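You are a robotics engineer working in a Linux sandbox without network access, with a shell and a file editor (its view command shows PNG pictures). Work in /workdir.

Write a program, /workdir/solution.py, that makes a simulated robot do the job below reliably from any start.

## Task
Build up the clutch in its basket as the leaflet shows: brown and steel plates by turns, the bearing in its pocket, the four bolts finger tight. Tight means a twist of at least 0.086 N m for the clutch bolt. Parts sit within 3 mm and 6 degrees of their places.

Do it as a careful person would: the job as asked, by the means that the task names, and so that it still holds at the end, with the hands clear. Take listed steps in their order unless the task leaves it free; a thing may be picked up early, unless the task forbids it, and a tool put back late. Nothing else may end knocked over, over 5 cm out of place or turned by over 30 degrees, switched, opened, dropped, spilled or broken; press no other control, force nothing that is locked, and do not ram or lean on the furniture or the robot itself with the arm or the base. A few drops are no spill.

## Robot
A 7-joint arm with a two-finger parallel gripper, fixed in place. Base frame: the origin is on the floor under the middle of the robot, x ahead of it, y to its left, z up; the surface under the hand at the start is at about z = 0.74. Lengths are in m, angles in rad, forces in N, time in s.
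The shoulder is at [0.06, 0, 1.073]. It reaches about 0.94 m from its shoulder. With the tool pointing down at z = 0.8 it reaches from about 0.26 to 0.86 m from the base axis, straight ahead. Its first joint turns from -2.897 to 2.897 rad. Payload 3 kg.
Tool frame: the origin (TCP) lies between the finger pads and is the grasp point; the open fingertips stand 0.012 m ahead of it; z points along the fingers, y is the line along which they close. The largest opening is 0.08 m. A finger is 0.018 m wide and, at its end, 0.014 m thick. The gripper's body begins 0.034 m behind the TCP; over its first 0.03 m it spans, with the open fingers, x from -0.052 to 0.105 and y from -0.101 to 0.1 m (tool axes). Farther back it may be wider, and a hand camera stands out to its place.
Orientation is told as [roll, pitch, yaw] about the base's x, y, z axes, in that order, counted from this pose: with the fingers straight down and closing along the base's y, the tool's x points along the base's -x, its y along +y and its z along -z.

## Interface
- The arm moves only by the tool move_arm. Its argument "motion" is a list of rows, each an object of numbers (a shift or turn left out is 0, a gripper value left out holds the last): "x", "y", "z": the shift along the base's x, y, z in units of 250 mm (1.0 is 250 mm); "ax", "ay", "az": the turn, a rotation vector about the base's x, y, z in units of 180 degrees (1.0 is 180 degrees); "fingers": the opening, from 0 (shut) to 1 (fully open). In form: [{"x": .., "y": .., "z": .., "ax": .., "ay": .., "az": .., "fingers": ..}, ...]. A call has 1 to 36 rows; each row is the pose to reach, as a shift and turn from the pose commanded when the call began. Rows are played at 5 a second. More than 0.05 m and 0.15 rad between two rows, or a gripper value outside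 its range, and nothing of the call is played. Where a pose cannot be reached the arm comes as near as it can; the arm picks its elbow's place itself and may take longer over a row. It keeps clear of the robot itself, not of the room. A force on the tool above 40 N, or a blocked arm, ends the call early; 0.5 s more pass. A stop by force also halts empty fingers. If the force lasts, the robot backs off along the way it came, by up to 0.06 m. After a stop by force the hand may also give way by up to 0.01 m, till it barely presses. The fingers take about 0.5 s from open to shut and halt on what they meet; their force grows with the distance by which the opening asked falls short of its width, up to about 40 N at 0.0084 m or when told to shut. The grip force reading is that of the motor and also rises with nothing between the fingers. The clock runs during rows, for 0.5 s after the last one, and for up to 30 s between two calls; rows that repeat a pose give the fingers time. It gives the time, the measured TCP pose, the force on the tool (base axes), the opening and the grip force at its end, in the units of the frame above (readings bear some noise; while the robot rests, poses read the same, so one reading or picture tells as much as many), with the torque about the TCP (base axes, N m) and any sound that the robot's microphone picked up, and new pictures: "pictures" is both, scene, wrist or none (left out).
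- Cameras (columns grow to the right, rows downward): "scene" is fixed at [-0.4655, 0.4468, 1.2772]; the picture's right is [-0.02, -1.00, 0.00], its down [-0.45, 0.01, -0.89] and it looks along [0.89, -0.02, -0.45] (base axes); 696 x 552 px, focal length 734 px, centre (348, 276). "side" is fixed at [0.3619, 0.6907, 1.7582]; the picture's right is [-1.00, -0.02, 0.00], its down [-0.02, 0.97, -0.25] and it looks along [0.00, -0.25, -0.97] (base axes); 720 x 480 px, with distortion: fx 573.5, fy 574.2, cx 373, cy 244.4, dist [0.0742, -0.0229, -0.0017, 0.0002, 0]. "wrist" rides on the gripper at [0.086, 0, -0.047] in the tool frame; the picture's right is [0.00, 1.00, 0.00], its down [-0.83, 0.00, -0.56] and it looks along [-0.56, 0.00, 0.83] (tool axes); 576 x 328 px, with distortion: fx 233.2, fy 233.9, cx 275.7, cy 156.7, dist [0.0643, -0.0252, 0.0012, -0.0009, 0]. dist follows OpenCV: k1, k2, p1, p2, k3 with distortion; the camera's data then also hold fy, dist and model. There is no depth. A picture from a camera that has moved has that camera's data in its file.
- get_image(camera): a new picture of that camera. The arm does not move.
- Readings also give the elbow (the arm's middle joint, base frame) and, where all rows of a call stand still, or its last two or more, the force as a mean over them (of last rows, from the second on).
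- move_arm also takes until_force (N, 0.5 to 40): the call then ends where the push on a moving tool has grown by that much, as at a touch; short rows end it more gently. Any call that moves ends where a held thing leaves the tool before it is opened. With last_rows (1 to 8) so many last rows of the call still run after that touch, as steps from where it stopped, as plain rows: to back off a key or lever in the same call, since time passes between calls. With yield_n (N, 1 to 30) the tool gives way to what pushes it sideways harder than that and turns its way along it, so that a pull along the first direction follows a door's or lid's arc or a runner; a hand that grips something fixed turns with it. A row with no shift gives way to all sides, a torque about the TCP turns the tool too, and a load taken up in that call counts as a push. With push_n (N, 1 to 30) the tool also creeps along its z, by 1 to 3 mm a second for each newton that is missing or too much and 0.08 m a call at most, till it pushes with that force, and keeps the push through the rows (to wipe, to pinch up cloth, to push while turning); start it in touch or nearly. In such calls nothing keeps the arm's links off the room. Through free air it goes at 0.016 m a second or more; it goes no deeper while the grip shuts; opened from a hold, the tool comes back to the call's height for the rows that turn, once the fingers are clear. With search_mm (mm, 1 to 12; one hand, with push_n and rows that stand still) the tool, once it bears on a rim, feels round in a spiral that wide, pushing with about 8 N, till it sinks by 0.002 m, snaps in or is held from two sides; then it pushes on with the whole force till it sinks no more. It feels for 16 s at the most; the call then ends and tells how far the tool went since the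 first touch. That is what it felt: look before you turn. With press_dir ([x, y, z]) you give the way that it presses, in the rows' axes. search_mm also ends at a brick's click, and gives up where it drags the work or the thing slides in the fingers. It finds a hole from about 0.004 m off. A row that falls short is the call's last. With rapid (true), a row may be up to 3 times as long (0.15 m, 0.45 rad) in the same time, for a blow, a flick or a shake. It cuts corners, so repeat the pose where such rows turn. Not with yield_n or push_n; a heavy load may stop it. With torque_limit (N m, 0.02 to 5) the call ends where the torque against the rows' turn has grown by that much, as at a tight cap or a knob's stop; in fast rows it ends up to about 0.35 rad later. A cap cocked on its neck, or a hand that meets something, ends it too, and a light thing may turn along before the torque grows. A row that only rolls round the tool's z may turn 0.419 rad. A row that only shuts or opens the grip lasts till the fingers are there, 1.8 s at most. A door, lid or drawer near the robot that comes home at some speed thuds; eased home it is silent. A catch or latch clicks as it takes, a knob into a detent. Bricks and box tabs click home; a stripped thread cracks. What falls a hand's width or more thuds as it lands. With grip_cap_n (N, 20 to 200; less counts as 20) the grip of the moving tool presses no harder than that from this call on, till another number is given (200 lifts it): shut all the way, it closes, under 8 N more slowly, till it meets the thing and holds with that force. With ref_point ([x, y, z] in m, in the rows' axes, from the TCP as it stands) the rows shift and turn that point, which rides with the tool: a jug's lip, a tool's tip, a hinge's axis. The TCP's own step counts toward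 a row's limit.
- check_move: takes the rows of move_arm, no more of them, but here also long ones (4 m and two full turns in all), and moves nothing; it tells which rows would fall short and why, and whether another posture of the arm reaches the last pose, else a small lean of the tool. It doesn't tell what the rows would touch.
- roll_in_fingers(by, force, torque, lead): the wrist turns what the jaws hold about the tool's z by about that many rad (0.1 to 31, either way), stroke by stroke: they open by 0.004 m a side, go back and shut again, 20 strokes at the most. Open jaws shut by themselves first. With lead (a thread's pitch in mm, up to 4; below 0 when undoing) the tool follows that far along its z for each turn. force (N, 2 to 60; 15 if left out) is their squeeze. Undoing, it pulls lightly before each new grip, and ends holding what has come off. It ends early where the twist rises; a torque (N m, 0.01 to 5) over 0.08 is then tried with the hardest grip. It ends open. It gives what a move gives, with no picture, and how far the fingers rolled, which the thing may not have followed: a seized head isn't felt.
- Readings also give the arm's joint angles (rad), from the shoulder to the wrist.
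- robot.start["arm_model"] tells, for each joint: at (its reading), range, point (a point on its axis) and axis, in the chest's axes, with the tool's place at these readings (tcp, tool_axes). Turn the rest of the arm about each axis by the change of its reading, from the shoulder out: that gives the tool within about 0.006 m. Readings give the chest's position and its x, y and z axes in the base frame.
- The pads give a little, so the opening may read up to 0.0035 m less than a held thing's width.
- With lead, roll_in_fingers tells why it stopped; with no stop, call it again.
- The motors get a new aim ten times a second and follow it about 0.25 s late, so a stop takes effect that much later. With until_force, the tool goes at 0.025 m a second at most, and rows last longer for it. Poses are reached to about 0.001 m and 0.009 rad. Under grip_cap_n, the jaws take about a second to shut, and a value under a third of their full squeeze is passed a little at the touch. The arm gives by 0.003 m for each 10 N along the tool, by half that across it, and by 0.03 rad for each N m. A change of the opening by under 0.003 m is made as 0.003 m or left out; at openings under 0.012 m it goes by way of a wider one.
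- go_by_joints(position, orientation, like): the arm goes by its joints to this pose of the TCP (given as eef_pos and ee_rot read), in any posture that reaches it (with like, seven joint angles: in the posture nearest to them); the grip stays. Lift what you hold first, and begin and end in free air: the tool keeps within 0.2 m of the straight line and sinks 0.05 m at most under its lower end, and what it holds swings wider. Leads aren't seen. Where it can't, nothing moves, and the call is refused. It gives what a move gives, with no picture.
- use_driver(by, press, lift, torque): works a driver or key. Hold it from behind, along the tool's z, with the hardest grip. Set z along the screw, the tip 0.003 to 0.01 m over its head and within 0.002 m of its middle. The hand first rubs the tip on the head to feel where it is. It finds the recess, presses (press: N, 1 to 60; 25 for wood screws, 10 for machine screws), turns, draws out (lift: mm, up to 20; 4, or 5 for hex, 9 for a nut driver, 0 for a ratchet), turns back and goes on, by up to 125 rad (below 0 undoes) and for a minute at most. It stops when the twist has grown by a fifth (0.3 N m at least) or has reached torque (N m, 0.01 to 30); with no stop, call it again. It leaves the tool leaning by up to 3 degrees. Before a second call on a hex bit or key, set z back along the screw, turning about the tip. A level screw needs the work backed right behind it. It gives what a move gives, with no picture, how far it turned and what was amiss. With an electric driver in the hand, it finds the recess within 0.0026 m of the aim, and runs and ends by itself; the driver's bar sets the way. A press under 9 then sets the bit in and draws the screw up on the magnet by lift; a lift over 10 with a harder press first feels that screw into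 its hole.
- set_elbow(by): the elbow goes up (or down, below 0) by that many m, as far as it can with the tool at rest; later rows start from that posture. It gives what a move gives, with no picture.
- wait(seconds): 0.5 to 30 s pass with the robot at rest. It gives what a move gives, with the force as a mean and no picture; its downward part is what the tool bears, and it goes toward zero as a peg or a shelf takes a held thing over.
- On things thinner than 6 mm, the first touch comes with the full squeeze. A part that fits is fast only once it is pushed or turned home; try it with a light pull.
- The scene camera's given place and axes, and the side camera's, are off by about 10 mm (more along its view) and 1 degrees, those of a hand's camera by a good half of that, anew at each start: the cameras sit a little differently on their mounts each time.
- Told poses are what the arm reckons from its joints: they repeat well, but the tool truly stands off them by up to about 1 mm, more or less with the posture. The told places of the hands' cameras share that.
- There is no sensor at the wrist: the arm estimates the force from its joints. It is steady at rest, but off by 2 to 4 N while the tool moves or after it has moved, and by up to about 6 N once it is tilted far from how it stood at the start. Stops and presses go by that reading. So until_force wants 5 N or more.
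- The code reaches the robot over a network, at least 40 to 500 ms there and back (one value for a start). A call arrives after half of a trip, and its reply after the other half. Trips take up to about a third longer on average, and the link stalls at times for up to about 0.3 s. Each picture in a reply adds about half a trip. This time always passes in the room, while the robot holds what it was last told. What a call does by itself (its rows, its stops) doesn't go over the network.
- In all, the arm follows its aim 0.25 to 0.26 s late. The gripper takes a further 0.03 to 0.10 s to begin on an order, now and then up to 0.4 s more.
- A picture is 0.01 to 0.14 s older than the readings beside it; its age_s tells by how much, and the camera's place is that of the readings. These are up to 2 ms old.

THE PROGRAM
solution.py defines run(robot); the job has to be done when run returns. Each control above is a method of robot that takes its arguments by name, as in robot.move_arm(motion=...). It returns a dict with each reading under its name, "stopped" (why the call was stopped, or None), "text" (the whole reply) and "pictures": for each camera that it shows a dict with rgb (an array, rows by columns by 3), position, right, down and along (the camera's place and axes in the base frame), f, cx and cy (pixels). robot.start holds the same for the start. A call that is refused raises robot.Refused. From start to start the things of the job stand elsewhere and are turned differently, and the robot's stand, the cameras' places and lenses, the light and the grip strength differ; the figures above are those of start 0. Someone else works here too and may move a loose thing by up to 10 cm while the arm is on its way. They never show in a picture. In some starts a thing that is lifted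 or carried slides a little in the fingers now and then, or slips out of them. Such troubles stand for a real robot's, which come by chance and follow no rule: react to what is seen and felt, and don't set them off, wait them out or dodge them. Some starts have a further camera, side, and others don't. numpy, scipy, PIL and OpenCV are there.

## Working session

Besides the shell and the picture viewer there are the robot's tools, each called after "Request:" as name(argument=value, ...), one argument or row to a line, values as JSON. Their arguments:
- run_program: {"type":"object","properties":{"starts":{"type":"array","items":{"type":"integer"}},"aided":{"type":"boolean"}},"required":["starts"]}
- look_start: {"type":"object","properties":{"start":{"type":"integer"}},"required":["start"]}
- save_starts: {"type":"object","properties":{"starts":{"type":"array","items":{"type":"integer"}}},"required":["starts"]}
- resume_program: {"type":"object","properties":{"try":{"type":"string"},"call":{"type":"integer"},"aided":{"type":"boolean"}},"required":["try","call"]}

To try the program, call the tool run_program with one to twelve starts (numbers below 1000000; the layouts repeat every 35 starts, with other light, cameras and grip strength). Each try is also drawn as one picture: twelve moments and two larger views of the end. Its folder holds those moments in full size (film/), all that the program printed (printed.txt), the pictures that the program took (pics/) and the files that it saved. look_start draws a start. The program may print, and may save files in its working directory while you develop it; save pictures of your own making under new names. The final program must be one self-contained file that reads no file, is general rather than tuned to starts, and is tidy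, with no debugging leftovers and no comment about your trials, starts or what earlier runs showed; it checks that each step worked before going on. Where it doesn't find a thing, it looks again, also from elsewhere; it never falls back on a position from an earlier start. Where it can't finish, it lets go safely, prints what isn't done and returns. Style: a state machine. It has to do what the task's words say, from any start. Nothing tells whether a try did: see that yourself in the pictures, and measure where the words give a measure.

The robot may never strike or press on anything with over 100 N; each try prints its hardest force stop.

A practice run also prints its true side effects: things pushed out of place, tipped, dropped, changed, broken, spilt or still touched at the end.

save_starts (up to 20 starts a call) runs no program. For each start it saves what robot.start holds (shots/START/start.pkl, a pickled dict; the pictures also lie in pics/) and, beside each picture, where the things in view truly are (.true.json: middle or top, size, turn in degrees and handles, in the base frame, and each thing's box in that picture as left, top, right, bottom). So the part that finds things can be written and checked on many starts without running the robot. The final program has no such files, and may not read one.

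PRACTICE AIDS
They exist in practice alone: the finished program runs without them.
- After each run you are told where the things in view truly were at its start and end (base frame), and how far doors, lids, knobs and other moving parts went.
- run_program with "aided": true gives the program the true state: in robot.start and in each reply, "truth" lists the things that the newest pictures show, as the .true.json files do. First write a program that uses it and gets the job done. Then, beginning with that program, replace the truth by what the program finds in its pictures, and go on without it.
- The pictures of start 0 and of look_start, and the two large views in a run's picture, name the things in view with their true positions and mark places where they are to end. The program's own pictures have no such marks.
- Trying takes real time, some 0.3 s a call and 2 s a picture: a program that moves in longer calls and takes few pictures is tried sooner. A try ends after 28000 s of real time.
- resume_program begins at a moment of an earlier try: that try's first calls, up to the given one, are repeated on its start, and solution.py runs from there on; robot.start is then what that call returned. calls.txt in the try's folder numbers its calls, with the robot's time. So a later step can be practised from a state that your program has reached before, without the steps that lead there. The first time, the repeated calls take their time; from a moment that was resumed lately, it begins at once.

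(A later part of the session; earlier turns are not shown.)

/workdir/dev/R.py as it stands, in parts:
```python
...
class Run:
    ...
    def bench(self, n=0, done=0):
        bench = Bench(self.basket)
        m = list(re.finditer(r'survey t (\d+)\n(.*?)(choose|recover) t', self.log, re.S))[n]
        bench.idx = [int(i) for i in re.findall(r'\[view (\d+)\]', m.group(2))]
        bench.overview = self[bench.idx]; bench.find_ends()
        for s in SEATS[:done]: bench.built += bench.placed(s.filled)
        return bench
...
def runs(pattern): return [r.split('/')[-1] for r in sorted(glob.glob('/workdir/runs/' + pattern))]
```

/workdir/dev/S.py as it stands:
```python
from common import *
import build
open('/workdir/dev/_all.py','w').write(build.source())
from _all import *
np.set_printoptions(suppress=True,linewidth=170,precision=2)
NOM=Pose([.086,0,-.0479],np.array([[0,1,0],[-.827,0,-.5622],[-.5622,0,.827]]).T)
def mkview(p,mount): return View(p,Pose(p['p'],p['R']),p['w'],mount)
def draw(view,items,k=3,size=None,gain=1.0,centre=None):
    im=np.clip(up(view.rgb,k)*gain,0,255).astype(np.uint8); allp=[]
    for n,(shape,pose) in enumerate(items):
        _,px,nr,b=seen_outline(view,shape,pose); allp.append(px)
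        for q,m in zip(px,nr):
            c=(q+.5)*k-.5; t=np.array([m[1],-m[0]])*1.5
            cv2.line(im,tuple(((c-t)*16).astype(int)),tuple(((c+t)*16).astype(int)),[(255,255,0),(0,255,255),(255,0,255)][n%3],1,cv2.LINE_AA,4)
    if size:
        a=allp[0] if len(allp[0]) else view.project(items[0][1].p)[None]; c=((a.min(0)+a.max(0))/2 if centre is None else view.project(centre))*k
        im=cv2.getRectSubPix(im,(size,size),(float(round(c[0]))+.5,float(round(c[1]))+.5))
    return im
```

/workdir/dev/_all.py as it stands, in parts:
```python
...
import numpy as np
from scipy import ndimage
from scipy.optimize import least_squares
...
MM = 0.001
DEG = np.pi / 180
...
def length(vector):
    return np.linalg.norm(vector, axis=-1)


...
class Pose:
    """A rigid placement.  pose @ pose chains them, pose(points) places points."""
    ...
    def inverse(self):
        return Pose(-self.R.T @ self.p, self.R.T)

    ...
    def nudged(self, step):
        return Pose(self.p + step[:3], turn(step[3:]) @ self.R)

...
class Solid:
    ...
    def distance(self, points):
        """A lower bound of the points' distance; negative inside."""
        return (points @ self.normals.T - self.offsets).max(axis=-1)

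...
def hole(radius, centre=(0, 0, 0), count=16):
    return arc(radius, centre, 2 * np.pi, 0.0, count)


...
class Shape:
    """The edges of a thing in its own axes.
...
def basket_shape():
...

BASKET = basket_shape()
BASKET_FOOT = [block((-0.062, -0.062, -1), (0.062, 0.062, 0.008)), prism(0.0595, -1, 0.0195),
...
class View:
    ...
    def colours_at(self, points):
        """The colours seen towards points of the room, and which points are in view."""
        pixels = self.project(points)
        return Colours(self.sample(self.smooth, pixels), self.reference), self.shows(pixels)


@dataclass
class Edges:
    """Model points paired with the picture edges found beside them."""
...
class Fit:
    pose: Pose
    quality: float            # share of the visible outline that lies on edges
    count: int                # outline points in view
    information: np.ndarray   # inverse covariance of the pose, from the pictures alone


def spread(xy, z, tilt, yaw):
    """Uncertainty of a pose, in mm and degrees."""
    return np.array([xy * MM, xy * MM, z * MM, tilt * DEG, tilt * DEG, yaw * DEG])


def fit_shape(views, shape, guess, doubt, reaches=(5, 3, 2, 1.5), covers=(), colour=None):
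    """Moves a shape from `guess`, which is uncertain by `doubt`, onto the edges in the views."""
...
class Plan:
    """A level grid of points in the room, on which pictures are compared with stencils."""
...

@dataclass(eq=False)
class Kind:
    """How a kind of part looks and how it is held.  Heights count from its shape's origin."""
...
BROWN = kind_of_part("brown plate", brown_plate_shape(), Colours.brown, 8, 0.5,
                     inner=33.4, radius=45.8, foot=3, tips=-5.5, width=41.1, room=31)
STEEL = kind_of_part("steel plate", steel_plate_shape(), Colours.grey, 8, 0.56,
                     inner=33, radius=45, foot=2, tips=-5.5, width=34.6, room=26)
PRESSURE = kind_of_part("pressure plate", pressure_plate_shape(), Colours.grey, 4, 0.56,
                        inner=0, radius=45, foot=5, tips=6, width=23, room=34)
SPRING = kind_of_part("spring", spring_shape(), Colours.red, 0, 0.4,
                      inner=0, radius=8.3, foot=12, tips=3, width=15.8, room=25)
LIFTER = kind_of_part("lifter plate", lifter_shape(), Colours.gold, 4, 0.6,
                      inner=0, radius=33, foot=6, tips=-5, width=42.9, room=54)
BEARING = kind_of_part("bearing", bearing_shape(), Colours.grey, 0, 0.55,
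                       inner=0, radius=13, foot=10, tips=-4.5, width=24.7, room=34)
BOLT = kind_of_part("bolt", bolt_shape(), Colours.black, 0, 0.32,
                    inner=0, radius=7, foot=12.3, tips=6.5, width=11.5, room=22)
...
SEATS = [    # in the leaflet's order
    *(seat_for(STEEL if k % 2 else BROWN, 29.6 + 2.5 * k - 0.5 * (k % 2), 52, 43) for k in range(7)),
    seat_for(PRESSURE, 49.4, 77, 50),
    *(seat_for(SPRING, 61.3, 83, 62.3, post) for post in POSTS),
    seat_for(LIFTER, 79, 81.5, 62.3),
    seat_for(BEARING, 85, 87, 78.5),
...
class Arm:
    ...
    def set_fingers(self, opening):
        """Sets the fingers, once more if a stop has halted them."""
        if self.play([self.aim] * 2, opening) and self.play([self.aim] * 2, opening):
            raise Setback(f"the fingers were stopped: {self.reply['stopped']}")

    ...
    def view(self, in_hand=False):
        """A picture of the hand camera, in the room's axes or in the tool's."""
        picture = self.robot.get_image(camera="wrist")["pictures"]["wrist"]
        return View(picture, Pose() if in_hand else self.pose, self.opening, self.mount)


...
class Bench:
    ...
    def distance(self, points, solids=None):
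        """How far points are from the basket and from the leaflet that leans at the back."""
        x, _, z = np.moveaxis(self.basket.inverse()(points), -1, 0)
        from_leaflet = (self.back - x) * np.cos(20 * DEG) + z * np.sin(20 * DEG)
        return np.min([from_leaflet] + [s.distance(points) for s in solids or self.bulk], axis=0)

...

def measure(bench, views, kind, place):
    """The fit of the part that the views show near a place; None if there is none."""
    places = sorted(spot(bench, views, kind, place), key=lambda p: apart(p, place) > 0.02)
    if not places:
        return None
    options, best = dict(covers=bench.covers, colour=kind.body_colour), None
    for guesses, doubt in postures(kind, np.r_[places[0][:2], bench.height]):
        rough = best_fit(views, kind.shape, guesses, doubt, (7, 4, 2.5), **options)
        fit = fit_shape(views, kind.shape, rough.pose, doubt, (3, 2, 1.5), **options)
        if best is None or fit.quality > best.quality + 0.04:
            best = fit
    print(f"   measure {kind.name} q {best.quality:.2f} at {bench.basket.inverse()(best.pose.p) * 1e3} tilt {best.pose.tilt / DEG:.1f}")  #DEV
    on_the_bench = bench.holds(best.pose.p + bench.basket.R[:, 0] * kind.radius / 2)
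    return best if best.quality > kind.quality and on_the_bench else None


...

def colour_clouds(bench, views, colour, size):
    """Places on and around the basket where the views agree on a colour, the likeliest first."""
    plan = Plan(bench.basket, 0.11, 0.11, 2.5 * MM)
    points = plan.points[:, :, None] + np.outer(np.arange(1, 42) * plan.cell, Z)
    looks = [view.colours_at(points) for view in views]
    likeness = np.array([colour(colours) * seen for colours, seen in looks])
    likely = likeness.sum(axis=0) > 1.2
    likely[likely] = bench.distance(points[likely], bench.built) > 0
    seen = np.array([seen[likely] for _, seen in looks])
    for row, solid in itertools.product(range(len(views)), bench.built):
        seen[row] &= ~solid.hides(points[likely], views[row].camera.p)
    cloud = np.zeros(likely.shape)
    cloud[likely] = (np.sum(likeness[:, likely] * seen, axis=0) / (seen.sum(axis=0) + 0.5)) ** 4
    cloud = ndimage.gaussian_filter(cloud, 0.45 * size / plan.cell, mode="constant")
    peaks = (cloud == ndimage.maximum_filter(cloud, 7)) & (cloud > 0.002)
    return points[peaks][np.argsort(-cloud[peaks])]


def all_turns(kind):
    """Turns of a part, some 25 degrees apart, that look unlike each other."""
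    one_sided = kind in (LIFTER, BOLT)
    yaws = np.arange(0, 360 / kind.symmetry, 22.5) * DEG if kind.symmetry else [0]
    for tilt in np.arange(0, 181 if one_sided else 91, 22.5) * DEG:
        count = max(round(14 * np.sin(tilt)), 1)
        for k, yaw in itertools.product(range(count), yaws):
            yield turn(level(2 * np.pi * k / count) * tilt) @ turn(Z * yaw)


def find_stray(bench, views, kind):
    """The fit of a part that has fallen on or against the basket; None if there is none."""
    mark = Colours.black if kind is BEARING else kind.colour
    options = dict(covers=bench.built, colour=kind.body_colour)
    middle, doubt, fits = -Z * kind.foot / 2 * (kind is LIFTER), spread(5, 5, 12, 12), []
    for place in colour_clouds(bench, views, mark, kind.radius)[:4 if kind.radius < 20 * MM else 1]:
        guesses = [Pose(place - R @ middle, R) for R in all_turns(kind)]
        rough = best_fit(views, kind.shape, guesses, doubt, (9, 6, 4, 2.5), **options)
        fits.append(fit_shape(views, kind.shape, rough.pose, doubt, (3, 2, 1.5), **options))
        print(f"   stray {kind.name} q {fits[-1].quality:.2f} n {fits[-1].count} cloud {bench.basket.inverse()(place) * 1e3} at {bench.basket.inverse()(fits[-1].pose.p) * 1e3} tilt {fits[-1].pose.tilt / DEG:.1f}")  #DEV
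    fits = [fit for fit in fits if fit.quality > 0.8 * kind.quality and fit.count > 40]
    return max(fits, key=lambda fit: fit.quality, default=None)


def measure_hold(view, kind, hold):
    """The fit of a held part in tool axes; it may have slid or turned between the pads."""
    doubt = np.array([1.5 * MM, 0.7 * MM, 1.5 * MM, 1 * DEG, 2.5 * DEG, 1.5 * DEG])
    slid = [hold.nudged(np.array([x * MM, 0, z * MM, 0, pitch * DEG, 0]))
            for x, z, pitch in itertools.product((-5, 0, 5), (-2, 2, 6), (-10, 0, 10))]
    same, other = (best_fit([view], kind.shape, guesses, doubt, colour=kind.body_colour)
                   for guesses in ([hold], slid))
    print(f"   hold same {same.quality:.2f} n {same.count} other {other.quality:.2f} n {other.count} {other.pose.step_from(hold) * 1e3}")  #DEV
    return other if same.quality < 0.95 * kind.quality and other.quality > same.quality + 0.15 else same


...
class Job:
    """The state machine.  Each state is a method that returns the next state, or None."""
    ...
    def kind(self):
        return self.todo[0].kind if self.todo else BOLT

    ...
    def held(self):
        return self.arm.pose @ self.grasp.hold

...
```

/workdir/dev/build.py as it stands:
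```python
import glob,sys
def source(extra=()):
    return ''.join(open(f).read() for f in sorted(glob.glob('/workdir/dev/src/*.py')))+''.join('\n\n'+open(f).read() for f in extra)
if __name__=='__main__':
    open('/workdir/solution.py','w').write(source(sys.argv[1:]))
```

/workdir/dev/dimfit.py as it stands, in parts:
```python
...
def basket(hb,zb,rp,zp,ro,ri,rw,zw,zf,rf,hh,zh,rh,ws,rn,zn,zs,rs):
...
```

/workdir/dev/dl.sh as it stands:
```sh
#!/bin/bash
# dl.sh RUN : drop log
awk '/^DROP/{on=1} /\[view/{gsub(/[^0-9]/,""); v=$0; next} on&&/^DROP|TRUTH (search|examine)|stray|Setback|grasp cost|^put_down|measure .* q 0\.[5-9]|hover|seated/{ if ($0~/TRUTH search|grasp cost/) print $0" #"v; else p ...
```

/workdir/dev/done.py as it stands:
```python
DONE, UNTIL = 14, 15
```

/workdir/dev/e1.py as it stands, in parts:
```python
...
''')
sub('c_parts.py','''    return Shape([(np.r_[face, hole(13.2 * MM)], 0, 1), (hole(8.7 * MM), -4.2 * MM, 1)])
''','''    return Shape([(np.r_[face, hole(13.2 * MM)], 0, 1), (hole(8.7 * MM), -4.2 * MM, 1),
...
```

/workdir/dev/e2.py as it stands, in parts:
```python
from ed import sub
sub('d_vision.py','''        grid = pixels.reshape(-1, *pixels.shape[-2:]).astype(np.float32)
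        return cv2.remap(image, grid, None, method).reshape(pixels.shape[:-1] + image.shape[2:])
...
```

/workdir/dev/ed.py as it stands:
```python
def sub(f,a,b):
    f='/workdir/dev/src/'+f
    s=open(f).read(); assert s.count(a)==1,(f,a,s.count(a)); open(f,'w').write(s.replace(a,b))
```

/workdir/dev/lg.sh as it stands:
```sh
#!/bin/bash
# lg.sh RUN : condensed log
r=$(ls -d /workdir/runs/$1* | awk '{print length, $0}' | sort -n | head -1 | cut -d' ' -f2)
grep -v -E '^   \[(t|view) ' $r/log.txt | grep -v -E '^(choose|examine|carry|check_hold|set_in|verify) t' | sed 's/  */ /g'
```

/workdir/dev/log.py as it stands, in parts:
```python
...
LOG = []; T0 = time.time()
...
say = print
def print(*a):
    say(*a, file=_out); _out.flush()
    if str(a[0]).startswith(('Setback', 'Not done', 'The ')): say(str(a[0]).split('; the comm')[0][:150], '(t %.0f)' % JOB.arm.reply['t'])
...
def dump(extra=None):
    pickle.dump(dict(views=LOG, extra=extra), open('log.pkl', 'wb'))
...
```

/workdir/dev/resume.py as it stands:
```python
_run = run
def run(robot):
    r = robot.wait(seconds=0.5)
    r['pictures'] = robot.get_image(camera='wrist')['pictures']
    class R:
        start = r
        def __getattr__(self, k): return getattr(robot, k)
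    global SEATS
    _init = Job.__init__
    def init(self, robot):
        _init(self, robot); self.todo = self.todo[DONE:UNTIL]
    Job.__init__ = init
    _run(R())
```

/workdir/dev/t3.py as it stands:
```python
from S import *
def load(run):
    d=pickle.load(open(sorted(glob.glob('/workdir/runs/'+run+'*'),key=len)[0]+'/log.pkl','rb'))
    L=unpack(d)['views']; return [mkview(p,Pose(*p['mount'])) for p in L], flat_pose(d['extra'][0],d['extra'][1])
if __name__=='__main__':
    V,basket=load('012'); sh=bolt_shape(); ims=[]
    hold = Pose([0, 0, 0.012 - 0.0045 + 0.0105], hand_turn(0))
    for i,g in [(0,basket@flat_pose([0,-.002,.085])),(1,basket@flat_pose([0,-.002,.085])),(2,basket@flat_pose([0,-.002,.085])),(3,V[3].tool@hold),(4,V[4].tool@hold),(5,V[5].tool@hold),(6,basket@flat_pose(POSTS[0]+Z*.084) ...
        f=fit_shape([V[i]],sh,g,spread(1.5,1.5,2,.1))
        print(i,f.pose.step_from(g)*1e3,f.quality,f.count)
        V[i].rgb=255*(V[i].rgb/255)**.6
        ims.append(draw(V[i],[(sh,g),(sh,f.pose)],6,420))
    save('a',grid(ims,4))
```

```bash
cd /workdir/dev; awk '/^put_down t (834|871|901)/{n=9} n>0{print; n--}' ../runs/029_start28/log.txt | sed 's/  */ /g' | cut -c1-210; echo; awk '/^put_down t (978|1026|1066|1105)/{n=7} n>0{print; n--}' ../runs/029_start22/log.txt | sed 's/  */ /g' | cut -c1-210; cat u4.py
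```

```text
put_down t 834
 [t 842.0 real 687 n32 p [393.1 522.7 831.3] err [-0.1 0.1 -0.3 0.7 -0.3 3.5] F [-1.4, -2.3, -0.1, 0.36] w 17.9 g 34 ]
 [t 845.1 real 689 n12 p [393.6 522.9 801.3] err [0.5 0.2 0. 0. 0. 0. ] F [-2.0, -0.6, 2.7, 0.27] w 17.9 g 34 ]
 [t 846.7 real 690 n2 p [393.6 522.9 801.4] err [0.5 0.2 0.1 0. 0. 0. ] F [-2.0, -0.6, 2.9, 0.28] w 25.0 g 0 ]
 [t 848.0 real 691 n3 p [393.3 522.9 816.3] err [ 0.2 0.2 0. 0. -0. -1. ] F [-2.3, -2.5, 0.5, 0.39] w 25.0 g 0 ]
examine t 848
 [t 851.0 real 692 n10 p [368.9 518.6 891.1] err [ 0.2 0. -0.1 -3.8 -2.8 -0.6] F [-0.9, -1.6, 0.9, 0.15] w 79.6 g 0 ]
 [view 126]
 [t 854.0 real 694 n9 p [402.8 524.8 895. ] err [-0.1 -0.5 -0.1 0.4 -2. -2.9] F [-0.1, -1.0, 2.3, 0.17] w 79.6 g 0 ]
put_down t 871
 [t 878.5 real 715 n30 p [395.4 523. 831.4] err [ 0.2 0.4 -0.2 2.4 -3.3 -4. ] F [-0.8, -1.3, -0.5, 0.45] w 17.9 g 34 ]
 [t 881.6 real 717 n12 p [395.5 522.2 801.6] err [ 0.1 -0.8 0.2 0. 0. 0. ] F [-2.1, 0.5, 2.3, 0.26] w 17.9 g 34 ]
 [t 882.7 real 718 n2 p [395.5 522.3 801.7] err [ 0.1 -0.7 0.3 -8.1 -0. -0.4] F [-1.7, 0.1, 2.7, 0.25] w 25.0 g 0 ]
 [t 884.0 real 718 n3 p [395.3 522.1 816.2] err [-0.1 -0.9 -0.2 -8.8 -0. -1.3] F [-0.9, -0.7, 0.9, 0.23] w 25.0 g 0 ]
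examine t 884
 [t 887.0 real 720 n10 p [368.4 518.4 892.1] err [-0.3 -0.2 0.3 -4.1 3.3 -1. ] F [-1.3, -0.7, 2.1, 0.16] w 80.0 g 0 ]
 [view 129]
 [t 890.1 real 722 n9 p [403.1 525.3 895.4] err [ 0.2 0. -0.3 2.9 -4.5 5.1] F [-1.9, -0.2, 0.5, -0.01] w 80.0 g 0 ]
put_down t 901
 [t 907.1 real 739 n18 p [412.6 514.2 837.2] err [ 0.6 0.1 -0.1 1.8 3. -1.8] F [-1.5, -0.7, 1.0, 0.19] w 17.9 g 34 ]
 [t 910.1 real 741 n12 p [411.8 513.8 807.5] err [-0.8 -0.4 0.3 0.5 -2. 1.9] F [-0.7, -2.1, 1.0, 0.31] w 17.9 g 34 ]
 [t 911.9 real 743 n2 p [411.8 513.8 807.6] err [-0.8 -0.4 0.4 0.5 -2. -0.1] F [-0.7, -2.0, 1.2, 0.3] w 25.0 g 0 ]
 [t 913.2 real 743 n3 p [411.7 513.6 822.5] err [-0.9 -0.6 0.3 0.5 -2. -0.1] F [-0.7, -0.8, -1.6, 0.1] w 25.0 g 0 ]
examine t 913
 [t 916.4 real 745 n11 p [380.6 511.3 900.2] err [-0.8 0.2 1. -2. 1.7 0.3] F [-1.5, -0.7, -0.3, 0.15] w 80.0 g 0 ]
 [view 132]
 [t 919.5 real 747 n9 p [416. 516.3 902.5] err [ 0.3 -0.6 -0.7 0.2 -1. 2.4] F [-1.9, 0.7, 1.0, 0.03] w 80.0 g 0 ]

put_down t 978
 [t 990.0 real 775 n45 p [161.3 572. 842.6] err [-0.8 0.2 0. 3.3 3.2 0.4] F [-1.0, -3.6, -2.0, 0.32] w 18.2 g 27 ]
 [t 993.3 real 778 n12 p [161.3 572.1 812.7] err [ 0. 0.1 0.1 -8.1 -4.3 -0.2] F [-0.1, -2.9, -1.5, 0.28] w 18.2 g 27 ]
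 [t 995.2 real 779 n2 p [161.4 572.1 812.8] err [ 0.1 0.1 0.2 -8.1 -4.3 -0.2] F [-0.2, -2.9, -1.3, 0.29] w 25.5 g 0 ]
 [t 996.8 real 780 n3 p [161.4 572.1 828. ] err [ 0.1 0.1 0.4 -8.1 -4.3 -0.2] F [-0.4, -3.6, -2.0, 0.24] w 25.5 g 0 ]
examine t 997
 [t 1000.6 real 781 n12 p [136.2 559.3 895.5] err [ 0.3 0.2 0.5 2.8 -4.1 2.3] F [1.0, -1.4, -1.9, 0.22] w 80.1 g 0 ]
put_down t 1026
 [t 1035.2 real 808 n34 p [172.6 573.9 843.1] err [ 0.2 0.1 0.5 7.9 2.2 -7.9] F [0.3, -3.4, -2.0, 0.11] w 18.2 g 27 ]
 [t 1038.5 real 811 n12 p [172.6 574. 813. ] err [ 0. 0.1 -0.1 0.3 0.1 -0. ] F [0.0, -3.3, -0.6, 0.29] w 18.2 g 27 ]
 [t 1040.4 real 812 n2 p [172.5 574.1 812.9] err [-0.1 0.2 -0.2 -2.4 -0.5 0.2] F [-0.1, -2.9, -0.8, 0.22] w 25.2 g 0 ]
 [t 1041.9 real 812 n3 p [172.5 573.7 827.7] err [-0.1 -0.2 -0.4 -3.2 1.4 0.2] F [-0.3, -3.4, -1.5, 0.33] w 25.2 g 0 ]
examine t 1042
 [t 1045.7 real 814 n12 p [146.6 561.9 896. ] err [0.3 0.1 0.1 2.9 1.9 5.3] F [0.6, -1.0, -1.7, 0.16] w 79.6 g 0 ]
put_down t 1066
 [t 1077.2 real 838 n36 p [172.9 573.6 842.7] err [ 0. -0.3 0.1 -3. 1.5 -2. ] F [0.1, -3.4, -2.0, 0.25] w 18.2 g 27 ]
 [t 1080.5 real 840 n12 p [173.1 574.2 812.5] err [ 0.2 0.6 -0.2 0.1 1.1 1. ] F [-1.4, -3.5, -1.9, 0.32] w 18.2 g 27 ]
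 [t 1082.4 real 841 n2 p [173.1 574.2 812.6] err [ 0.2 0.6 -0.1 0.3 0.1 1. ] F [-1.4, -3.5, -1.7, 0.34] w 25.5 g 0 ]
 [t 1083.9 real 842 n3 p [173.4 573.4 827.8] err [ 0.5 -0.2 0.1 0.4 1.2 0.9] F [-1.4, -4.0, -1.7, 0.25] w 25.5 g 0 ]
examine t 1084
 [t 1087.8 real 844 n12 p [145.9 562. 894.5] err [-0.4 0.2 -0.2 7.5 2.5 1. ] F [0.7, -1.4, -1.7, 0.08] w 79.8 g 0 ]
put_down t 1105
 [t 1115.6 real 868 n38 p [288.1 340.9 842.7] err [ 0. -0.2 0.1 3.8 -0.2 -2.7] F [1.5, 2.2, 1.9, 0.18] w 18.2 g 27 ]
 [t 1118.9 real 870 n12 p [288.3 341. 813.2] err [0.2 0.1 0.5 0. 0. 0. ] F [0.9, 1.8, 2.1, 0.01] w 18.2 g 27 ]
 [t 1120.8 real 872 n2 p [288.2 341. 813.2] err [0.1 0.1 0.5 0. 0. 0. ] F [0.9, 1.8, 2.1, 0.01] w 25.5 g 0 ]
 [t 1122.4 real 873 n3 p [288.6 341.1 828.4] err [ 0.5 0.2 0.7 -0.2 -0. -0. ] F [1.5, 2.3, 2.2, 0.04] w 25.5 g 0 ]
examine t 1122
 [t 1126.0 real 875 n11 p [318.9 342.8 895. ] err [ 0.3 0.8 0.2 -1.3 1.8 -4.3] F [1.6, 1.9, 2.0, 0.09] w 79.8 g 0 {'heard': 'thud'}]
from t3 import *
import time,re,_all
out=[]
_all.print=lambda a:out.append(a) if 'grasp' in a else None
def late_bench(s,n=1):
    V,basket=load('028_start%d'%s); bench=Bench(basket)
    log=open('/workdir/runs/028_start%d/log.txt'%s).read()
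    m=list(re.finditer(r'survey t (\d+)\n(.*?)choose t',log,re.S))[n]
    bench.overview=[V[int(i)] for i in re.findall(r'\[view (\d+)\]',m.group(2))]; bench.find_ends(); return bench
if __name__=='__main__':
 for s in (73,76,77,78,83):
  bench=late_bench(s); print(s,apart(bench.basket.p,SHOULDER))
  for seat in SEATS[:12]: bench.built+=bench.placed(seat.filled)
  B=bench.basket; over=LIFTER.turned_over
  cases=[(LIFTER,'flipped',B@flat_pose([0.0,0.13,0.006],0.3)@over),(LIFTER,'flipped',B@flat_pose([-.09,0.06,0.006],0.9)@over),
   (LIFTER,'leaning in',B@Pose([-0.075,0,0.033],turn(Y*-50*DEG))@over),
   (BEARING,'rim',B@on_its_side(np.array([0,0.13,0.013]),1.0)),(BEARING,'plate',B@Pose([0.031,0,0.0594])),(BEARING,'plate',B@Pose([0,-0.034,0.0594]))]
  for k,name,p in cases:
    if k is BEARING and name=='rim': bench.built+=bench.placed(SEATS[12].filled)
    seats=[x for x in SEATS if x.kind is k][:1]
    t=time.time(); g=plan_grasp(bench,bench.overview,k,p,seats,[])
    if g is None and name=='rim': p=p@k.turned_over; g=plan_grasp(bench,bench.overview,k,p,seats,[])
    line='  %s %s %s %.1fs'%(k.name[:6],name,g and (out[-1][14:20],bool(g.final),round(righting_lean(g.hold)/DEG)),time.time()-t)
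    if g and not g.final:
        q=plan_put_down(bench,k,p,g.hold,[])
        if q: h=q@g.hold.inverse(); line+=' put %s tilt %.0f lowest %.0f lean %.0f twist %.0f'%((B.inverse()(q.p)*1e3).round(),q.tilt/DEG,(q(k.shape.points)[:,2].min()-bench.height)*1e3,angle_between(h.axis,-Z)/DEG,twist_of(h)/DEG)
        else: line+=' NO PLACE'
    print(line)
```

```bash
cd /workdir/dev; head -3 ../runs/029_start22/calls.txt | cut -c1-200; grep -n -E ' (99[0-9]|100[0-9])\.[0-9]+ s|t[ =:]+(99[0-9]|100[0-9])\.' ../runs/029_start22/calls.txt | cut -c1-100 | head -20
cat > flip.py <<'EOF'
def _tr(job, tag):
    job.arm.view(in_hand=False)
    truth = LOG[-1]['truth']; truth = truth if isinstance(truth, list) else sum((list(v) for v in truth.values()), [])
    for x in truth:
        if job.kind.name.split()[0] in x['name']:
            say(tag, len(LOG) - 1, (job.bench.basket.inverse()(np.array(x['centre'])) * 1e3).round(), 'tilt', x.get('tilt', 0), 'thought', (job.bench.basket.inverse()(job.held(-Z * job.kind.foot / 2)) * 1e3).round(), round(job.held.tilt / DEG))
_put = Job.put_down
def put_down(self):
    _tr(self, 'lifted')
    _let = self.let_go
    def let_go():
        _tr(self, 'down'); self.arm.set_fingers(self.arm.opening + 7 * MM); _tr(self, 'opened'); _let(); _tr(self, 'left')
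    self.let_go = let_go
    try: return _put(self)
    finally: del self.let_go
Job.put_down = put_down
MAX_SETBACKS = 2
EOF
echo 'DONE, UNTIL = 12, 13' > done.py; python3 build.py log.py done.py resume.py flip.py
```

```text
1 4.8 s move_arm
2 5.2 s get_image
3 10.0 s move_arm
507:507 990.0 s move_arm
508:508 993.3 s move_arm
509:509 995.2 s move_arm
510:510 996.8 s move_arm
511:511 997.3 s check_move
512:512 1000.6 s move_arm
513:513 1001.0 s get_image
514:514 1001.7 s check_move
515:515 1004.4 s move_arm
516:516 1004.9 s get_image
517:517 1007.7 s check_move
```

Request:
resume_program(
  try="029_start22",
  call=516,
  aided=true,
)

```text
start 22: the program ran to its end; ended at 1258 s after 128 calls; force stops 0; side effects: none; picture: runs/032_start22/film.png
truly, at the start (base frame, m): friction plate middle [0.203, 0.398, 0.752], turned -49.0 degrees; steel plate middle [0.387, 0.233, 0.751], turned -46.0 degrees; friction plate middle [0.042, 0.551, 0.751], turned -45.0 degrees; steel plate middle [0.462, 0.335, 0.751], turned -44.0 degrees; friction plate middle [0.136, 0.653, 0.752], turned -46.0 degrees; steel plate middle [0.569, 0.453, 0.75], turned -41.0 degrees; friction plate middle [0.243, 0.759, 0.752], turned -45.0 degrees; pressure plate middle [0.345, 0.639, 0.749], turned -107.0 degrees; clutch spring middle [0.087, 0.454, 0.752], turned -114.0 degrees; clutch spring middle [0.346, 0.32, 0.752], turned -179.0 degrees; clutch spring middle [0.413, 0.569, 0.752], turned 150.0 degrees; clutch spring middle [0.154, 0.55, 0.752], turned -69.0 degrees; lifter plate middle [0.13, 0.491, 0.753], turned -48.0 degrees; release bearing middle [0.286, 0.274, 0.745], turned 138.0 degrees; clutch bolt middle [0.324, 0.396, 0.748],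 turned 163.0 degrees; clutch bolt middle [0.358, 0.451, 0.748], turned 101.0 degrees
truly, at the end (base frame, m): friction plate middle [0.315, 0.517, 0.767], turned -45.0 degrees; steel plate middle [0.315, 0.517, 0.77], turned 45.0 degrees; friction plate middle [0.314, 0.517, 0.777], turned -45.0 degrees; steel plate middle [0.315, 0.517, 0.775], turned -45.0 degrees; friction plate middle [0.315, 0.517, 0.772], turned -45.0 degrees; steel plate middle [0.315, 0.517, 0.78], turned -45.0 degrees; friction plate middle [0.314, 0.517, 0.783], turned -45.0 degrees; pressure plate middle [0.315, 0.517, 0.794], turned 135.0 degrees; clutch spring middle [0.29, 0.518, 0.801], turned -145.0 degrees; clutch spring middle [0.315, 0.493, 0.801], turned -179.0 degrees; clutch spring middle [0.34, 0.517, 0.801], turned 150.0 degrees; clutch spring middle [0.314, 0.542, 0.801], turned -85.0 degrees; lifter plate middle [0.315, 0.516, 0.816], turned -45.0 degrees; release bearing middle [0.29, 0.269, 0.745], turned 136.0 degrees; clutch bolt middle [0.324, 0.396, 0.748], turned 163.0 degrees; clutch bolt middle [0.358, 0.451, 0.748], turned 101.0 degrees
lifted 17 [-46. 121.  27.] tilt 180 thought [-45. 120.  28.] 180
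down 18 [-148. -103.   98.] tilt 80 thought [-148. -104.   98.] 80
lifted 24 [-179. -103.   27.] tilt 180 thought [-180. -103.   28.] 180
down 25 [-65. 127.  97.] tilt 75 thought [-65. 127.  99.] 75
lifted 31 [-18. 103.  27.] tilt 180 thought [-19. 103.  28.] 180
down 32 [-68. 142.  54.] tilt 75 thought [-68. 143.  56.] 75
opened 33 [-104.  158.    2.] tilt 0 thought [-68. 143.  56.] 75
left 34 [-104.  158.    2.] tilt 0 thought [-68. 142.  71.] 75
The clutch is built up and its bolts are tight. (t 1258)
```

```bash
cd /workdir/dev; for s in 19 30 21 23 22; do echo "== $s"; ./dl.sh 029_start$s | awk '/DROP bearing/{n=0; buf=""} {buf=buf"\n"$0; n++; if(n==9) keep=buf} END{print (n<9?buf:keep)}'; done;  ./lg.sh 029_start23 | tail -8; grep -h 'seated' ../runs/029_start23/log.txt | tail -4
```

```text
== 19

DROP bearing at 23 mm
 stray bearing q 0.11 n 174 cloud [ 0. -75. 10.] at [ 0.92 -76.25 3.46] tilt 75.7
 stray bearing q 0.30 n 371 cloud [ 70. -67.5 10. ] at [ 73.69 -65.42 8.48] tilt 49.6
 stray bearing q 0.48 n 160 cloud [-30. -47.5 27.5] at [-29.98 -42.2 26.99] tilt 87.0
 stray bearing q 0.00 n 0 cloud [-47.5 30. 27.5] at [-44.33 24.16 29.9 ] tilt 98.5
 T [-19. -11. 84.] tilt 180 #238
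Setback: the bearing cannot be reached
 measure bearing q 0.66 at [227.72 -87.47 17.55] tilt 28.0
Setback: no bearing is in sight
== 30

DROP bearing at 20 mm
 stray bearing q 0.34 n 400 cloud [-77.5 -75. 7.5] at [-76.34 -77.35 9.62] tilt 45.7
 stray bearing q 0.39 n 249 cloud [ 20. -77.5 10. ] at [ 19.98 -73.6 11.59] tilt 101.5
 stray bearing q 0.62 n 80 cloud [-42.5 35. 27.5] at [-40.5 30.54 28.15] tilt 86.7
 stray bearing q 0.60 n 160 cloud [-35. -42.5 27.5] at [-32.63 -40.28 24.14] tilt 87.4
 T [-20. -13. 83.] tilt 0 #157
Setback: the bearing cannot be reached
Setback: no bearing is in sight
 stray bearing q 0.40 n 320 cloud [-77.5 -75. 10. ] at [-75.13 -78.67 13.44] tilt 62.2
== 21

DROP bearing at 65 mm
 stray bearing q 0.59 n 80 cloud [ 37.5 -42.5 30. ] at [ 34.69 -38.31 30.39] tilt 84.9
 stray bearing q 0.54 n 160 cloud [-32.5 45. 25. ] at [-29.1 42.55 24.15] tilt 86.7
 stray bearing q 0.30 n 63 cloud [55. 15. 25.] at [54.29 15.54 20.52] tilt 77.7
 stray bearing q 0.25 n 27 cloud [-25. -50. 27.5] at [-23.85 -47.09 23.63] tilt 77.7
 T [-256. 1893. -729.] tilt 90 #309
Setback: the bearing cannot be reached
 measure bearing q 0.52 at [219.63 176.58 12.86] tilt 93.7
 measure bearing q 0.55 at [221.3 146.63 11.86] tilt 18.3
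== 23

DROP bearing at 10 mm
== 22

DROP bearing at 56 mm
 stray bearing q 0.42 n 209 cloud [-15. -72.5 10. ] at [-16.28 -71.68 1.04] tilt 99.5
 stray bearing q 0.45 n 240 cloud [-80. -87.5 10. ] at [-80.62 -89.64 10.29] tilt 44.9
 stray bearing q 0.47 n 137 cloud [ -5. -55. 25.] at [ -8.17 -52.64 20.23] tilt 81.5
 stray bearing q 0.41 n 118 cloud [ 30. -47.5 27.5] at [ 31.9 -41.59 20.58] tilt 83.6
 T [ -60. -100. 12.] tilt 47 #427
Setback: the bearing cannot be reached
 measure bearing q 0.51 at [236.77 147.07 15.24] tilt 16.4
Setback: no bearing is in sight
 release at [ 0. 0. 85.], twist 41 lean 10 w 24.6
DROP bearing at 10 mm
Setback: dropped for a test
recover t 665
 seated q 0.43 n 80 off [ 0.13 0.21 2.12 0.05 -0.01 0. ]
finish t 671
The clutch is built up and its bolts are tight.
real time 565
   seated q 0.35 n 80 off [-0.05 -0.29 -5.03  0.64 -0.03 -0.  ]
   seated q 0.35 n 160 off [-0.1  -0.09 -5.16  0.61 -0.76 -0.  ]
   seated q 0.33 n 240 off [ 0.15  0.18 -5.34  0.62 -0.53 -0.01]
   seated q 0.43 n 80 off [ 0.13  0.21  2.12  0.05 -0.01  0.  ]
```

```bash
cd /workdir/dev; cat > D.py <<'EOF'
# dataset of basket searches: run, kind, done, views, true middle, true tilt
from R import *
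def cases(pattern):
    out=[]
    for name in runs(pattern):
        r=Run(name); last=None
        for m in re.finditer(r'search_basket t \d+\n((?:   .*\n)*)', r.log):
            idx=[int(i) for i in re.findall(r'\[view (\d+)\]',m.group(1))]
            k=re.search(r'TRUTH search_basket (.*?) \[(.*?)\] tilt (\d+)',m.group(1))
            if not k or len(idx)<5: continue
            kind=next(x for x in (LIFTER,BEARING,SPRING,BOLT,STEEL,PRESSURE,BROWN) if x.name.split()[0].replace('brown','friction') in k.group(1))
            p=np.array(list(map(float,k.group(2).split())))
            if last is not None and length(p-last)<3: continue
            last=p; out.append((name,kind.name,idx,p,int(k.group(3))))
    return out
KIND={k.name:k for k in (BROWN,STEEL,PRESSURE,SPRING,LIFTER,BEARING,BOLT)}
if __name__=='__main__':
    C=cases('029_*'); pickle.dump(C,open('cases.pkl','wb'))
    for kind in ('lifter plate','bearing'):
        print(kind,sum(c[1]==kind for c in C)); print('; '.join('%s %s t%d'%(c[0][-2:],c[3].astype(int),c[4]) for c in C if c[1]==kind and length(c[3][:2])<105))
EOF
timeout 300 python3 D.py
```

```text
lifter plate 28
16 [-93  30   8] t11; 19 [-7 20 75] t47; 20 [-20  15  73] t37; 20 [-19  18  61] t19; 21 [-3 12 79] t0; 22 [ -7 -14  79] t19; 22 [-51  80   9] t168; 28 [ 0 79 26] t90; 29 [-12   4  80] t9; 30 [-11  -3  80] t0; 30 [-6 -1 80] t0
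bearing 7
19 [-19 -11  84] t180; 30 [-20 -13  83] t0
```

```bash
cd /workdir/dev; cat > e8.py <<'EOF'
import re
from ed import sub
s=open('src/h_find.py').read()
a=s.index('def colour_clouds'); b=s.index('def all_turns'); c=s.index('def find_stray'); d=s.index('def measure_hold')
new='''def stray_guesses(bench, views, kind):
    """Poses on and around the basket in which a part's edges would part its colour from others.

    The views are thrown into one grid of the room, where they agree on true surfaces.
    """
    cell = 1.25 * MM if kind.radius < 20 * MM else 2.3 * MM
    plan = Plan(bench.basket, 0.11, 0.11, cell)
    layers = [plan.points + Z * height for height in np.arange(0, 0.105, cell)]
    free = np.dstack([bench.distance(layer, bench.built) > -kind.radius / 3 for layer in layers])
    likeness = np.zeros(free.shape, np.float32)
    for view, (k, layer) in itertools.product(views, enumerate(layers)):
        colours, seen = view.colours_at(layer)
        likeness[..., k] += kind.colour(colours) * seen
    size = [fft.next_fast_len(count + 8, real=True) for count in free.shape]
    spectrum, found = fft.rfftn(likeness, size), []
    for R in all_turns(kind):
        stencil = np.zeros(size, np.float32)
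        for side in (1, -1):
            probes = (kind.shape.points - side * cell * kind.shape.sides) @ R.T
            np.add.at(stencil, tuple(np.round(-probes / cell).astype(int).T), side)
        score = fft.irfftn(spectrum * fft.rfftn(stencil), size)[tuple(map(slice, free.shape))] * free
        i, j, k = np.unravel_index(score.argmax(), score.shape)
        found.append((score.max(), Pose(layers[k][i, j], bench.basket.R @ R)))
    return [pose for _, pose in sorted(found, key=lambda guess: -guess[0])[:40]]


def find_stray(bench, views, kind):
    """The fit of a part that has fallen on or against the basket; None if there is none."""
    options, doubt = dict(covers=bench.built, colour=kind.body_colour), spread(4, 4, 10, 10)
    fits = [fit_shape(views, kind.shape, guess, doubt, (7, 5, 3, 2, 1.5), **options)
            for guess in stray_guesses(bench, views, kind)]
    fits = [fit for fit in fits if fit.count > 0.6 * len(kind.shape.points)]
    best = max(fits, key=lambda fit: fit.quality, default=None)
    if best: print(f"   stray {kind.name} q {best.quality:.2f} n {best.count} rank {fits.index(best)} at {bench.basket.inverse()(best.pose.p) * 1e3} tilt {best.pose.tilt / DEG:.1f}")  #DEV
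    return best if best is not None and best.quality > 0.85 * kind.quality else None


'''
open('src/h_find.py','w').write(s[:a]+s[b:c]+new+s[d:])
sub('a_geometry.py','from scipy import ndimage','from scipy import fft, ndimage')
sub('d_vision.py','''    information: np.ndarray   # inverse covariance of the pose, from the pictures alone''','''    information: np.ndarray   # inverse covariance of the pose, from the pictures alone''')
sub('d_vision.py','''@dataclass
class Fit:''','''@dataclass(eq=False)
class Fit:''')
EOF
python3 e8.py; cat > u7.py <<'EOF'
from D import *
import _all,time
out=[]; _all.print=lambda a:out.append(a)
C=pickle.load(open('cases.pkl','rb')); cur=None
for n,(name,kn,idx,p,tilt) in enumerate(C):
    near=length(p[:2])<105
    if len(sys.argv)>1 and sys.argv[1] not in kn: continue
    if not near and n%3: continue
    if cur!=name: r=Run(name); cur=name
    kind=KIND[kn]; done=next(i for i,s in enumerate(SEATS) if s.kind is kind)
    bench=r.bench(0,done); out.clear(); t=time.time(); f=find_stray(bench,r[idx],kind)
    e=f and length(bench.basket.inverse()(f.pose(-Z*kind.foot/2))*1e3-p)
    print(name[-2:],idx[-1],p.astype(int),tilt,'|',re.sub(' +',' ',out[-1])[7:] if out else '','| err %.1f'%e if f else '| none','%.0fs'%(time.time()-t),flush=True)
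EOF
OMP_NUM_THREADS=1 OPENBLAS_NUM_THREADS=1 timeout 560 python3 u7.py
```

```text
16 101 [-166   86    9] 13 | lifter plate q 0.19 n 628 rank 4 at [ 33.49 -101.13 10.56] tilt 8.1 | none 6s
16 124 [-93  30   8] 11 | lifter plate q 0.86 n 655 rank 5 at [-91.41 28.54 10.56] tilt 10.6 | err 1.8 7s
19 104 [-121  132   10] 15 | lifter plate q 0.25 n 459 rank 5 at [-101.76 79.96 54.7 ] tilt 21.8 | none 7s
19 177 [-7 20 75] 47 | lifter plate q 0.66 n 614 rank 0 at [-4.65 20.69 77.07] tilt 47.4 | err 0.6 7s
19 238 [-19 -11  84] 180 | bearing q 0.75 n 400 rank 2 at [-18.77 -10.54 88.81] tilt 0.9 | err 0.5 9s
20 95 [-20  15  73] 37 | lifter plate q 0.41 n 632 rank 2 at [-17.09 18.72 67.82] tilt 136.1 | none 4s
20 137 [-19  18  61] 19 | lifter plate q 0.85 n 637 rank 0 at [-17.69 17.19 58.34] tilt 161.5 | err 0.7 5s
21 128 [-109  130    7] 168 | lifter plate q 0.30 n 548 rank 19 at [-93.54 98.21 15.86] tilt 134.0 | none 5s
21 238 [-98  99   1] 180 | lifter plate q 0.85 n 512 rank 22 at [-98.18 99.55 -0.2 ] tilt 179.0 | err 1.9 5s
21 294 [-3 12 79] 0 | lifter plate q 0.73 n 780 rank 0 at [-3.62 11.64 84.54] tilt 0.1 | err 2.6 4s
22 44 [ 0  0 27] 0 | brown plate q 0.52 n 304 rank 12 at [ 16.79 -97.72 45.52] tilt 69.2 | err 99.4 3s
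22 174 [ -24 -113   18] 0 | lifter plate q 0.68 n 578 rank 14 at [ -25.15 -112.33 15.42] tilt 179.5 | err 1.4 7s
22 248 [ -7 -14  79] 19 | lifter plate q 0.80 n 774 rank 0 at [ -6.21 -13.33 82.08] tilt 19.3 | err 0.3 5s
22 266 [-51  80   9] 168 | lifter plate q 0.90 n 570 rank 25 at [-50.07 80.4 6.11] tilt 168.4 | err 1.2 4s
22 427 [ -60 -100   12] 47 | bearing q 0.84 n 308 rank 2 at [-60.22 -95.97 14.96] tilt 45.8 | err 0.7 9s
28 110 [-116   63    8] 167 | lifter plate q 0.90 n 578 rank 3 at [-116.08 64.5 6.53] tilt 167.0 | err 2.5 6s
28 185 [ 0 79 26] 90 | lifter plate q 0.33 n 638 rank 0 at [ 0.49 85.23 27.01] tilt 90.2 | none 4s
29 113 [-12   4  80] 9 | lifter plate q 0.81 n 780 rank 1 at [-12.57 3.24 82.71] tilt 8.9 | err 0.7 4s
30 124 [-11  -3  80] 0 | lifter plate q 0.74 n 780 rank 0 at [-11.08 -2.95 84.48] tilt 0.2 | err 1.5 4s
30 142 [-6 -1 80] 0 | lifter plate q 0.79 n 780 rank 3 at [-5.34 -0.86 84.45] tilt 0.3 | err 1.6 4s
30 157 [-20 -13  83] 0 | bearing q 0.69 n 400 rank 0 at [-19.21 -12.84 89.05] tilt 1.3 | err 1.3 9s
```

```bash
cd /workdir/dev; cat > e9.py <<'EOF'
from ed import sub
s=open('src/h_find.py').read()
c=s.index('def find_stray'); d=s.index('def measure_hold')
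new='''def find_stray(bench, views, kind):
    """The fit of a part that has fallen on or against the basket; None if there is none."""
    def best_fits(guesses):
        fits = [fit_shape(views, kind.shape, guess, spread(4, 4, 10, 10), (7, 5, 3, 2, 1.5),
                          bench.built, kind.body_colour) for guess in guesses]
        fits = [fit for fit in fits if fit.count > 0.8 * len(kind.shape.points)]
        return sorted(fits, key=lambda fit: -fit.quality)[:3]

    poses = [fit.pose for fit in best_fits(stray_guesses(bench, views, kind))]
    if kind is LIFTER:
        poses += [pose @ kind.turned_over for pose in poses]
    steps = np.vstack([np.zeros(6), np.eye(6), -np.eye(6)]) * spread(4, 4, 12, 12)
    for fit in best_fits(pose.nudged(step) for pose in poses for step in steps)[:1]:
        print(f"   stray {kind.name} q {fit.quality:.2f} n {fit.count} at {bench.basket.inverse()(fit.pose.p) * 1e3} tilt {fit.pose.tilt / DEG:.1f}")  #DEV
        if fit.quality > 0.85 * kind.quality:
            return tell_faces(views, fit, bench.built) if kind is LIFTER else fit
    return None


'''
open('src/h_find.py','w').write(s[:c]+new+s[d:])
sub('h_find.py','''def measure(bench, views, kind, place):''','''def tell_faces(views, fit, covers):
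    """The lifter's fit, or that with its faces changed if the pocket's rim speaks for it."""
    def evidence(fit):
        rim = fit_shape(views, POCKET, fit.pose, spread(0.2, 0.2, 0.3, 0.3), (1.5,), covers)
        print(f"   pocket {rim.quality:.2f} n {rim.count} q {fit.quality:.2f} tilt {fit.pose.tilt / DEG:.0f}")  #DEV
        return (rim.quality - 0.33) * rim.count

    other = fit_shape(views, LIFTER.shape, fit.pose @ LIFTER.turned_over, spread(1, 1, 2, 2),
                      (2, 1.5), covers)
    return max((fit, other), key=evidence)


def measure(bench, views, kind, place):''')
sub('h_find.py','''    print(f"   measure {kind.name}''','''    if kind is LIFTER and best.quality > kind.quality:
        best = tell_faces(views, best, bench.covers)
    print(f"   measure {kind.name}''')
sub('c_parts.py','''BASKET = basket_shape()''','''POCKET = Shape([(hole(13.2 * MM, count=24), 0, 1)])      # of the lifter
BASKET = basket_shape()''')
EOF
python3 e9.py; sed -i "s/re.sub(' +',' ',out\[-1\])\[7:\] if out else ''/re.sub(' +',' ',''.join(out)).replace('stray lifter plate','').replace('pocket','P')/; s/'| err %.1f'%e if f/'| err %.1f t%.0f'%(e,f.pose.tilt\/DEG) if f/" u7.py
cat > u8.py <<'EOF'
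from D import *
import _all
out=[]; _all.print=lambda a:out.append(a)
for name in runs('02[89]_*'):
    r=Run(name); bench=r.bench(); res=[]
    for m in re.finditer(r'examine t \d+\n((?:   .*\n)*)', r.log):
        k=re.search(r'measure lifter plate q (0.[6-9]\d) at \[(.*?)\]',m.group(1))
        if not k: continue
        idx=[int(i) for i in re.findall(r'\[view (\d+)\]',m.group(1))]; out.clear()
        f=measure(bench,r[idx],LIFTER,r.basket(np.array(list(map(float,k.group(2).split())))*MM))
        t=r.truth(idx[0],'lifter'); P=[o.split()[1] for o in out if 'pocket' in o and o.split()[3]!='0']
        res.append('%s/%s%s'%(','.join(P),'D' if t and t[0][1]>90 else 'U','' if f and t and (f.pose.tilt>1.57)==(t[0][1]>90) else '!!'))
        if len(res)>4: break
    print(name[-2:],' '.join(res),end='; ',flush=True)
EOF
export OMP_NUM_THREADS=1 OPENBLAS_NUM_THREADS=1; (timeout 560 python3 u8.py > u8.out 2>&1 &) ; timeout 560 python3 u7.py; cat u8.out
```

```text
16 101 [-166   86    9] 13 |   q 0.21 n 568 at [ 33.61 -101.73 5.11] tilt 170.5 | none 9s
16 124 [-93  30   8] 11 |   q 0.86 n 655 at [-91.41 28.54 10.55] tilt 10.6 P 0.56 n 104 q 0.86 tilt 11 P 0.00 n 0 q 0.83 tilt 169 | err 1.8 t11 9s
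19 104 [-121  132   10] 15 |   q 0.26 n 459 at [-101.89 80.11 54.39] tilt 22.0 | none 9s
19 177 [-7 20 75] 47 |   q 0.67 n 755 at [-4.62 20.71 77.18] tilt 47.5 P 0.60 n 96 q 0.67 tilt 47 P 0.00 n 0 q 0.66 tilt 133 | err 0.6 t47 10s
19 238 [-19 -11  84] 180 |  stray bearing q 0.75 n 400 at [-18.79 -10.54 88.78] tilt 1.2 | err 0.6 t1 12s
20 95 [-20  15  73] 37 |   q 0.67 n 746 at [-21.27 14.04 74.81] tilt 37.2 P 0.70 n 120 q 0.67 tilt 37 P 0.00 n 0 q 0.63 tilt 143 | err 0.6 t37 9s
20 137 [-19  18  61] 19 |   q 0.85 n 637 at [-17.69 17.2 58.33] tilt 161.6 P 0.00 n 0 q 0.85 tilt 162 P 0.68 n 102 q 0.84 tilt 18 | err 0.7 t18 9s
21 128 [-109  130    7] 168 |   q 0.36 n 547 at [-99.48 96.89 15.76] tilt 136.6 | none 8s
21 238 [-98  99   1] 180 |   q 0.85 n 512 at [-98.18 99.55 -0.19] tilt 179.0 P 0.00 n 0 q 0.85 tilt 179 P 0.02 n 93 q 0.68 tilt 1 | err 1.9 t179 9s
21 294 [-3 12 79] 0 |   q 0.73 n 780 at [-3.62 11.64 84.54] tilt 0.1 P 0.53 n 120 q 0.73 tilt 0 P 0.00 n 0 q 0.72 tilt 180 | err 2.6 t0 10s
22 44 [ 0  0 27] 0 |  stray brown plate q 0.43 n 498 at [ 17.21 -95.86 45.62] tilt 66.6 | err 97.7 t67 5s
22 174 [ -24 -113   18] 0 |   q 0.86 n 641 at [ -25.17 -112.37 21.26] tilt 0.1 P 0.64 n 96 q 0.86 tilt 0 P 0.00 n 0 q 0.83 tilt 180 | err 1.4 t0 11s
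22 248 [ -7 -14  79] 19 |   q 0.80 n 774 at [ -6.21 -13.34 82.07] tilt 19.4 P 0.70 n 120 q 0.80 tilt 19 P 0.00 n 0 q 0.76 tilt 161 | err 0.2 t19 11s
22 266 [-51  80   9] 168 |   q 0.91 n 570 at [-50.06 80.4 6.11] tilt 168.4 P 0.00 n 0 q 0.91 tilt 168 P 0.06 n 98 q 0.75 tilt 12 | err 1.2 t168 9s
22 427 [ -60 -100   12] 47 |  stray bearing q 0.84 n 308 at [-60.21 -95.96 14.96] tilt 46.3 | err 0.7 t46 11s
28 110 [-116   63    8] 167 |   q 0.90 n 578 at [-116.08 64.5 6.52] tilt 167.0 P 0.00 n 0 q 0.90 tilt 167 P 0.02 n 96 q 0.74 tilt 13 | err 2.5 t167 10s
28 185 [ 0 79 26] 90 |   q 0.65 n 639 at [ 0.02 82.46 26.97] tilt 90.0 P 0.80 n 48 q 0.65 tilt 90 P 0.06 n 58 q 0.61 tilt 90 | err 1.2 t90 8s
29 113 [-12   4  80] 9 |   q 0.81 n 780 at [-12.57 3.24 82.71] tilt 8.9 P 0.61 n 120 q 0.81 tilt 9 P 0.00 n 0 q 0.77 tilt 171 | err 0.7 t9 10s
30 124 [-11  -3  80] 0 |   q 0.74 n 780 at [-11.07 -2.95 84.48] tilt 0.2 P 0.58 n 120 q 0.74 tilt 0 P 0.00 n 0 q 0.71 tilt 180 | err 1.5 t0 11s
30 142 [-6 -1 80] 0 |   q 0.79 n 780 at [-5.34 -0.86 84.44] tilt 0.3 P 0.60 n 120 q 0.79 tilt 0 P 0.00 n 0 q 0.76 tilt 180 | err 1.6 t0 11s
30 157 [-20 -13  83] 0 |  stray bearing q 0.70 n 400 at [-19.23 -12.85 89.03] tilt 1.2 | err 1.3 t1 11s
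70 0.66/U; 72 0.56/U; 73 0.59/U 0.69/U; 75 0.62/U; 76 0.62/U; 77 0.64/U; 78 0.64/U; 80 0.62/U; 81 0.74/U; 83 0.35/U; 84 0.61/U; 85 0.78/U; 16 0.54/U 0.58/U 0.50/U 0.06/D; 17 ; 19 0.58/U 0.60/U 0.51/U 0.06/D 0.51/U; 20 0.51/U; 21 0.55/U 0.04/U!! 0.02/D 0.04/D 0.05/D; 22 0.68/U 0.04/D 0.05/U!! 0.04/U!! 0.03/U!!; 23 0.75/U; 25 0.63/U 0.03/D 0.05/D 0.04/D 0.05/D; 26 ; 28 0.58/U 0.03/D 0.04/D 0.04/D 0.53/U; 29 0.56/U; 30 0.51/U 0.50/U; 
```

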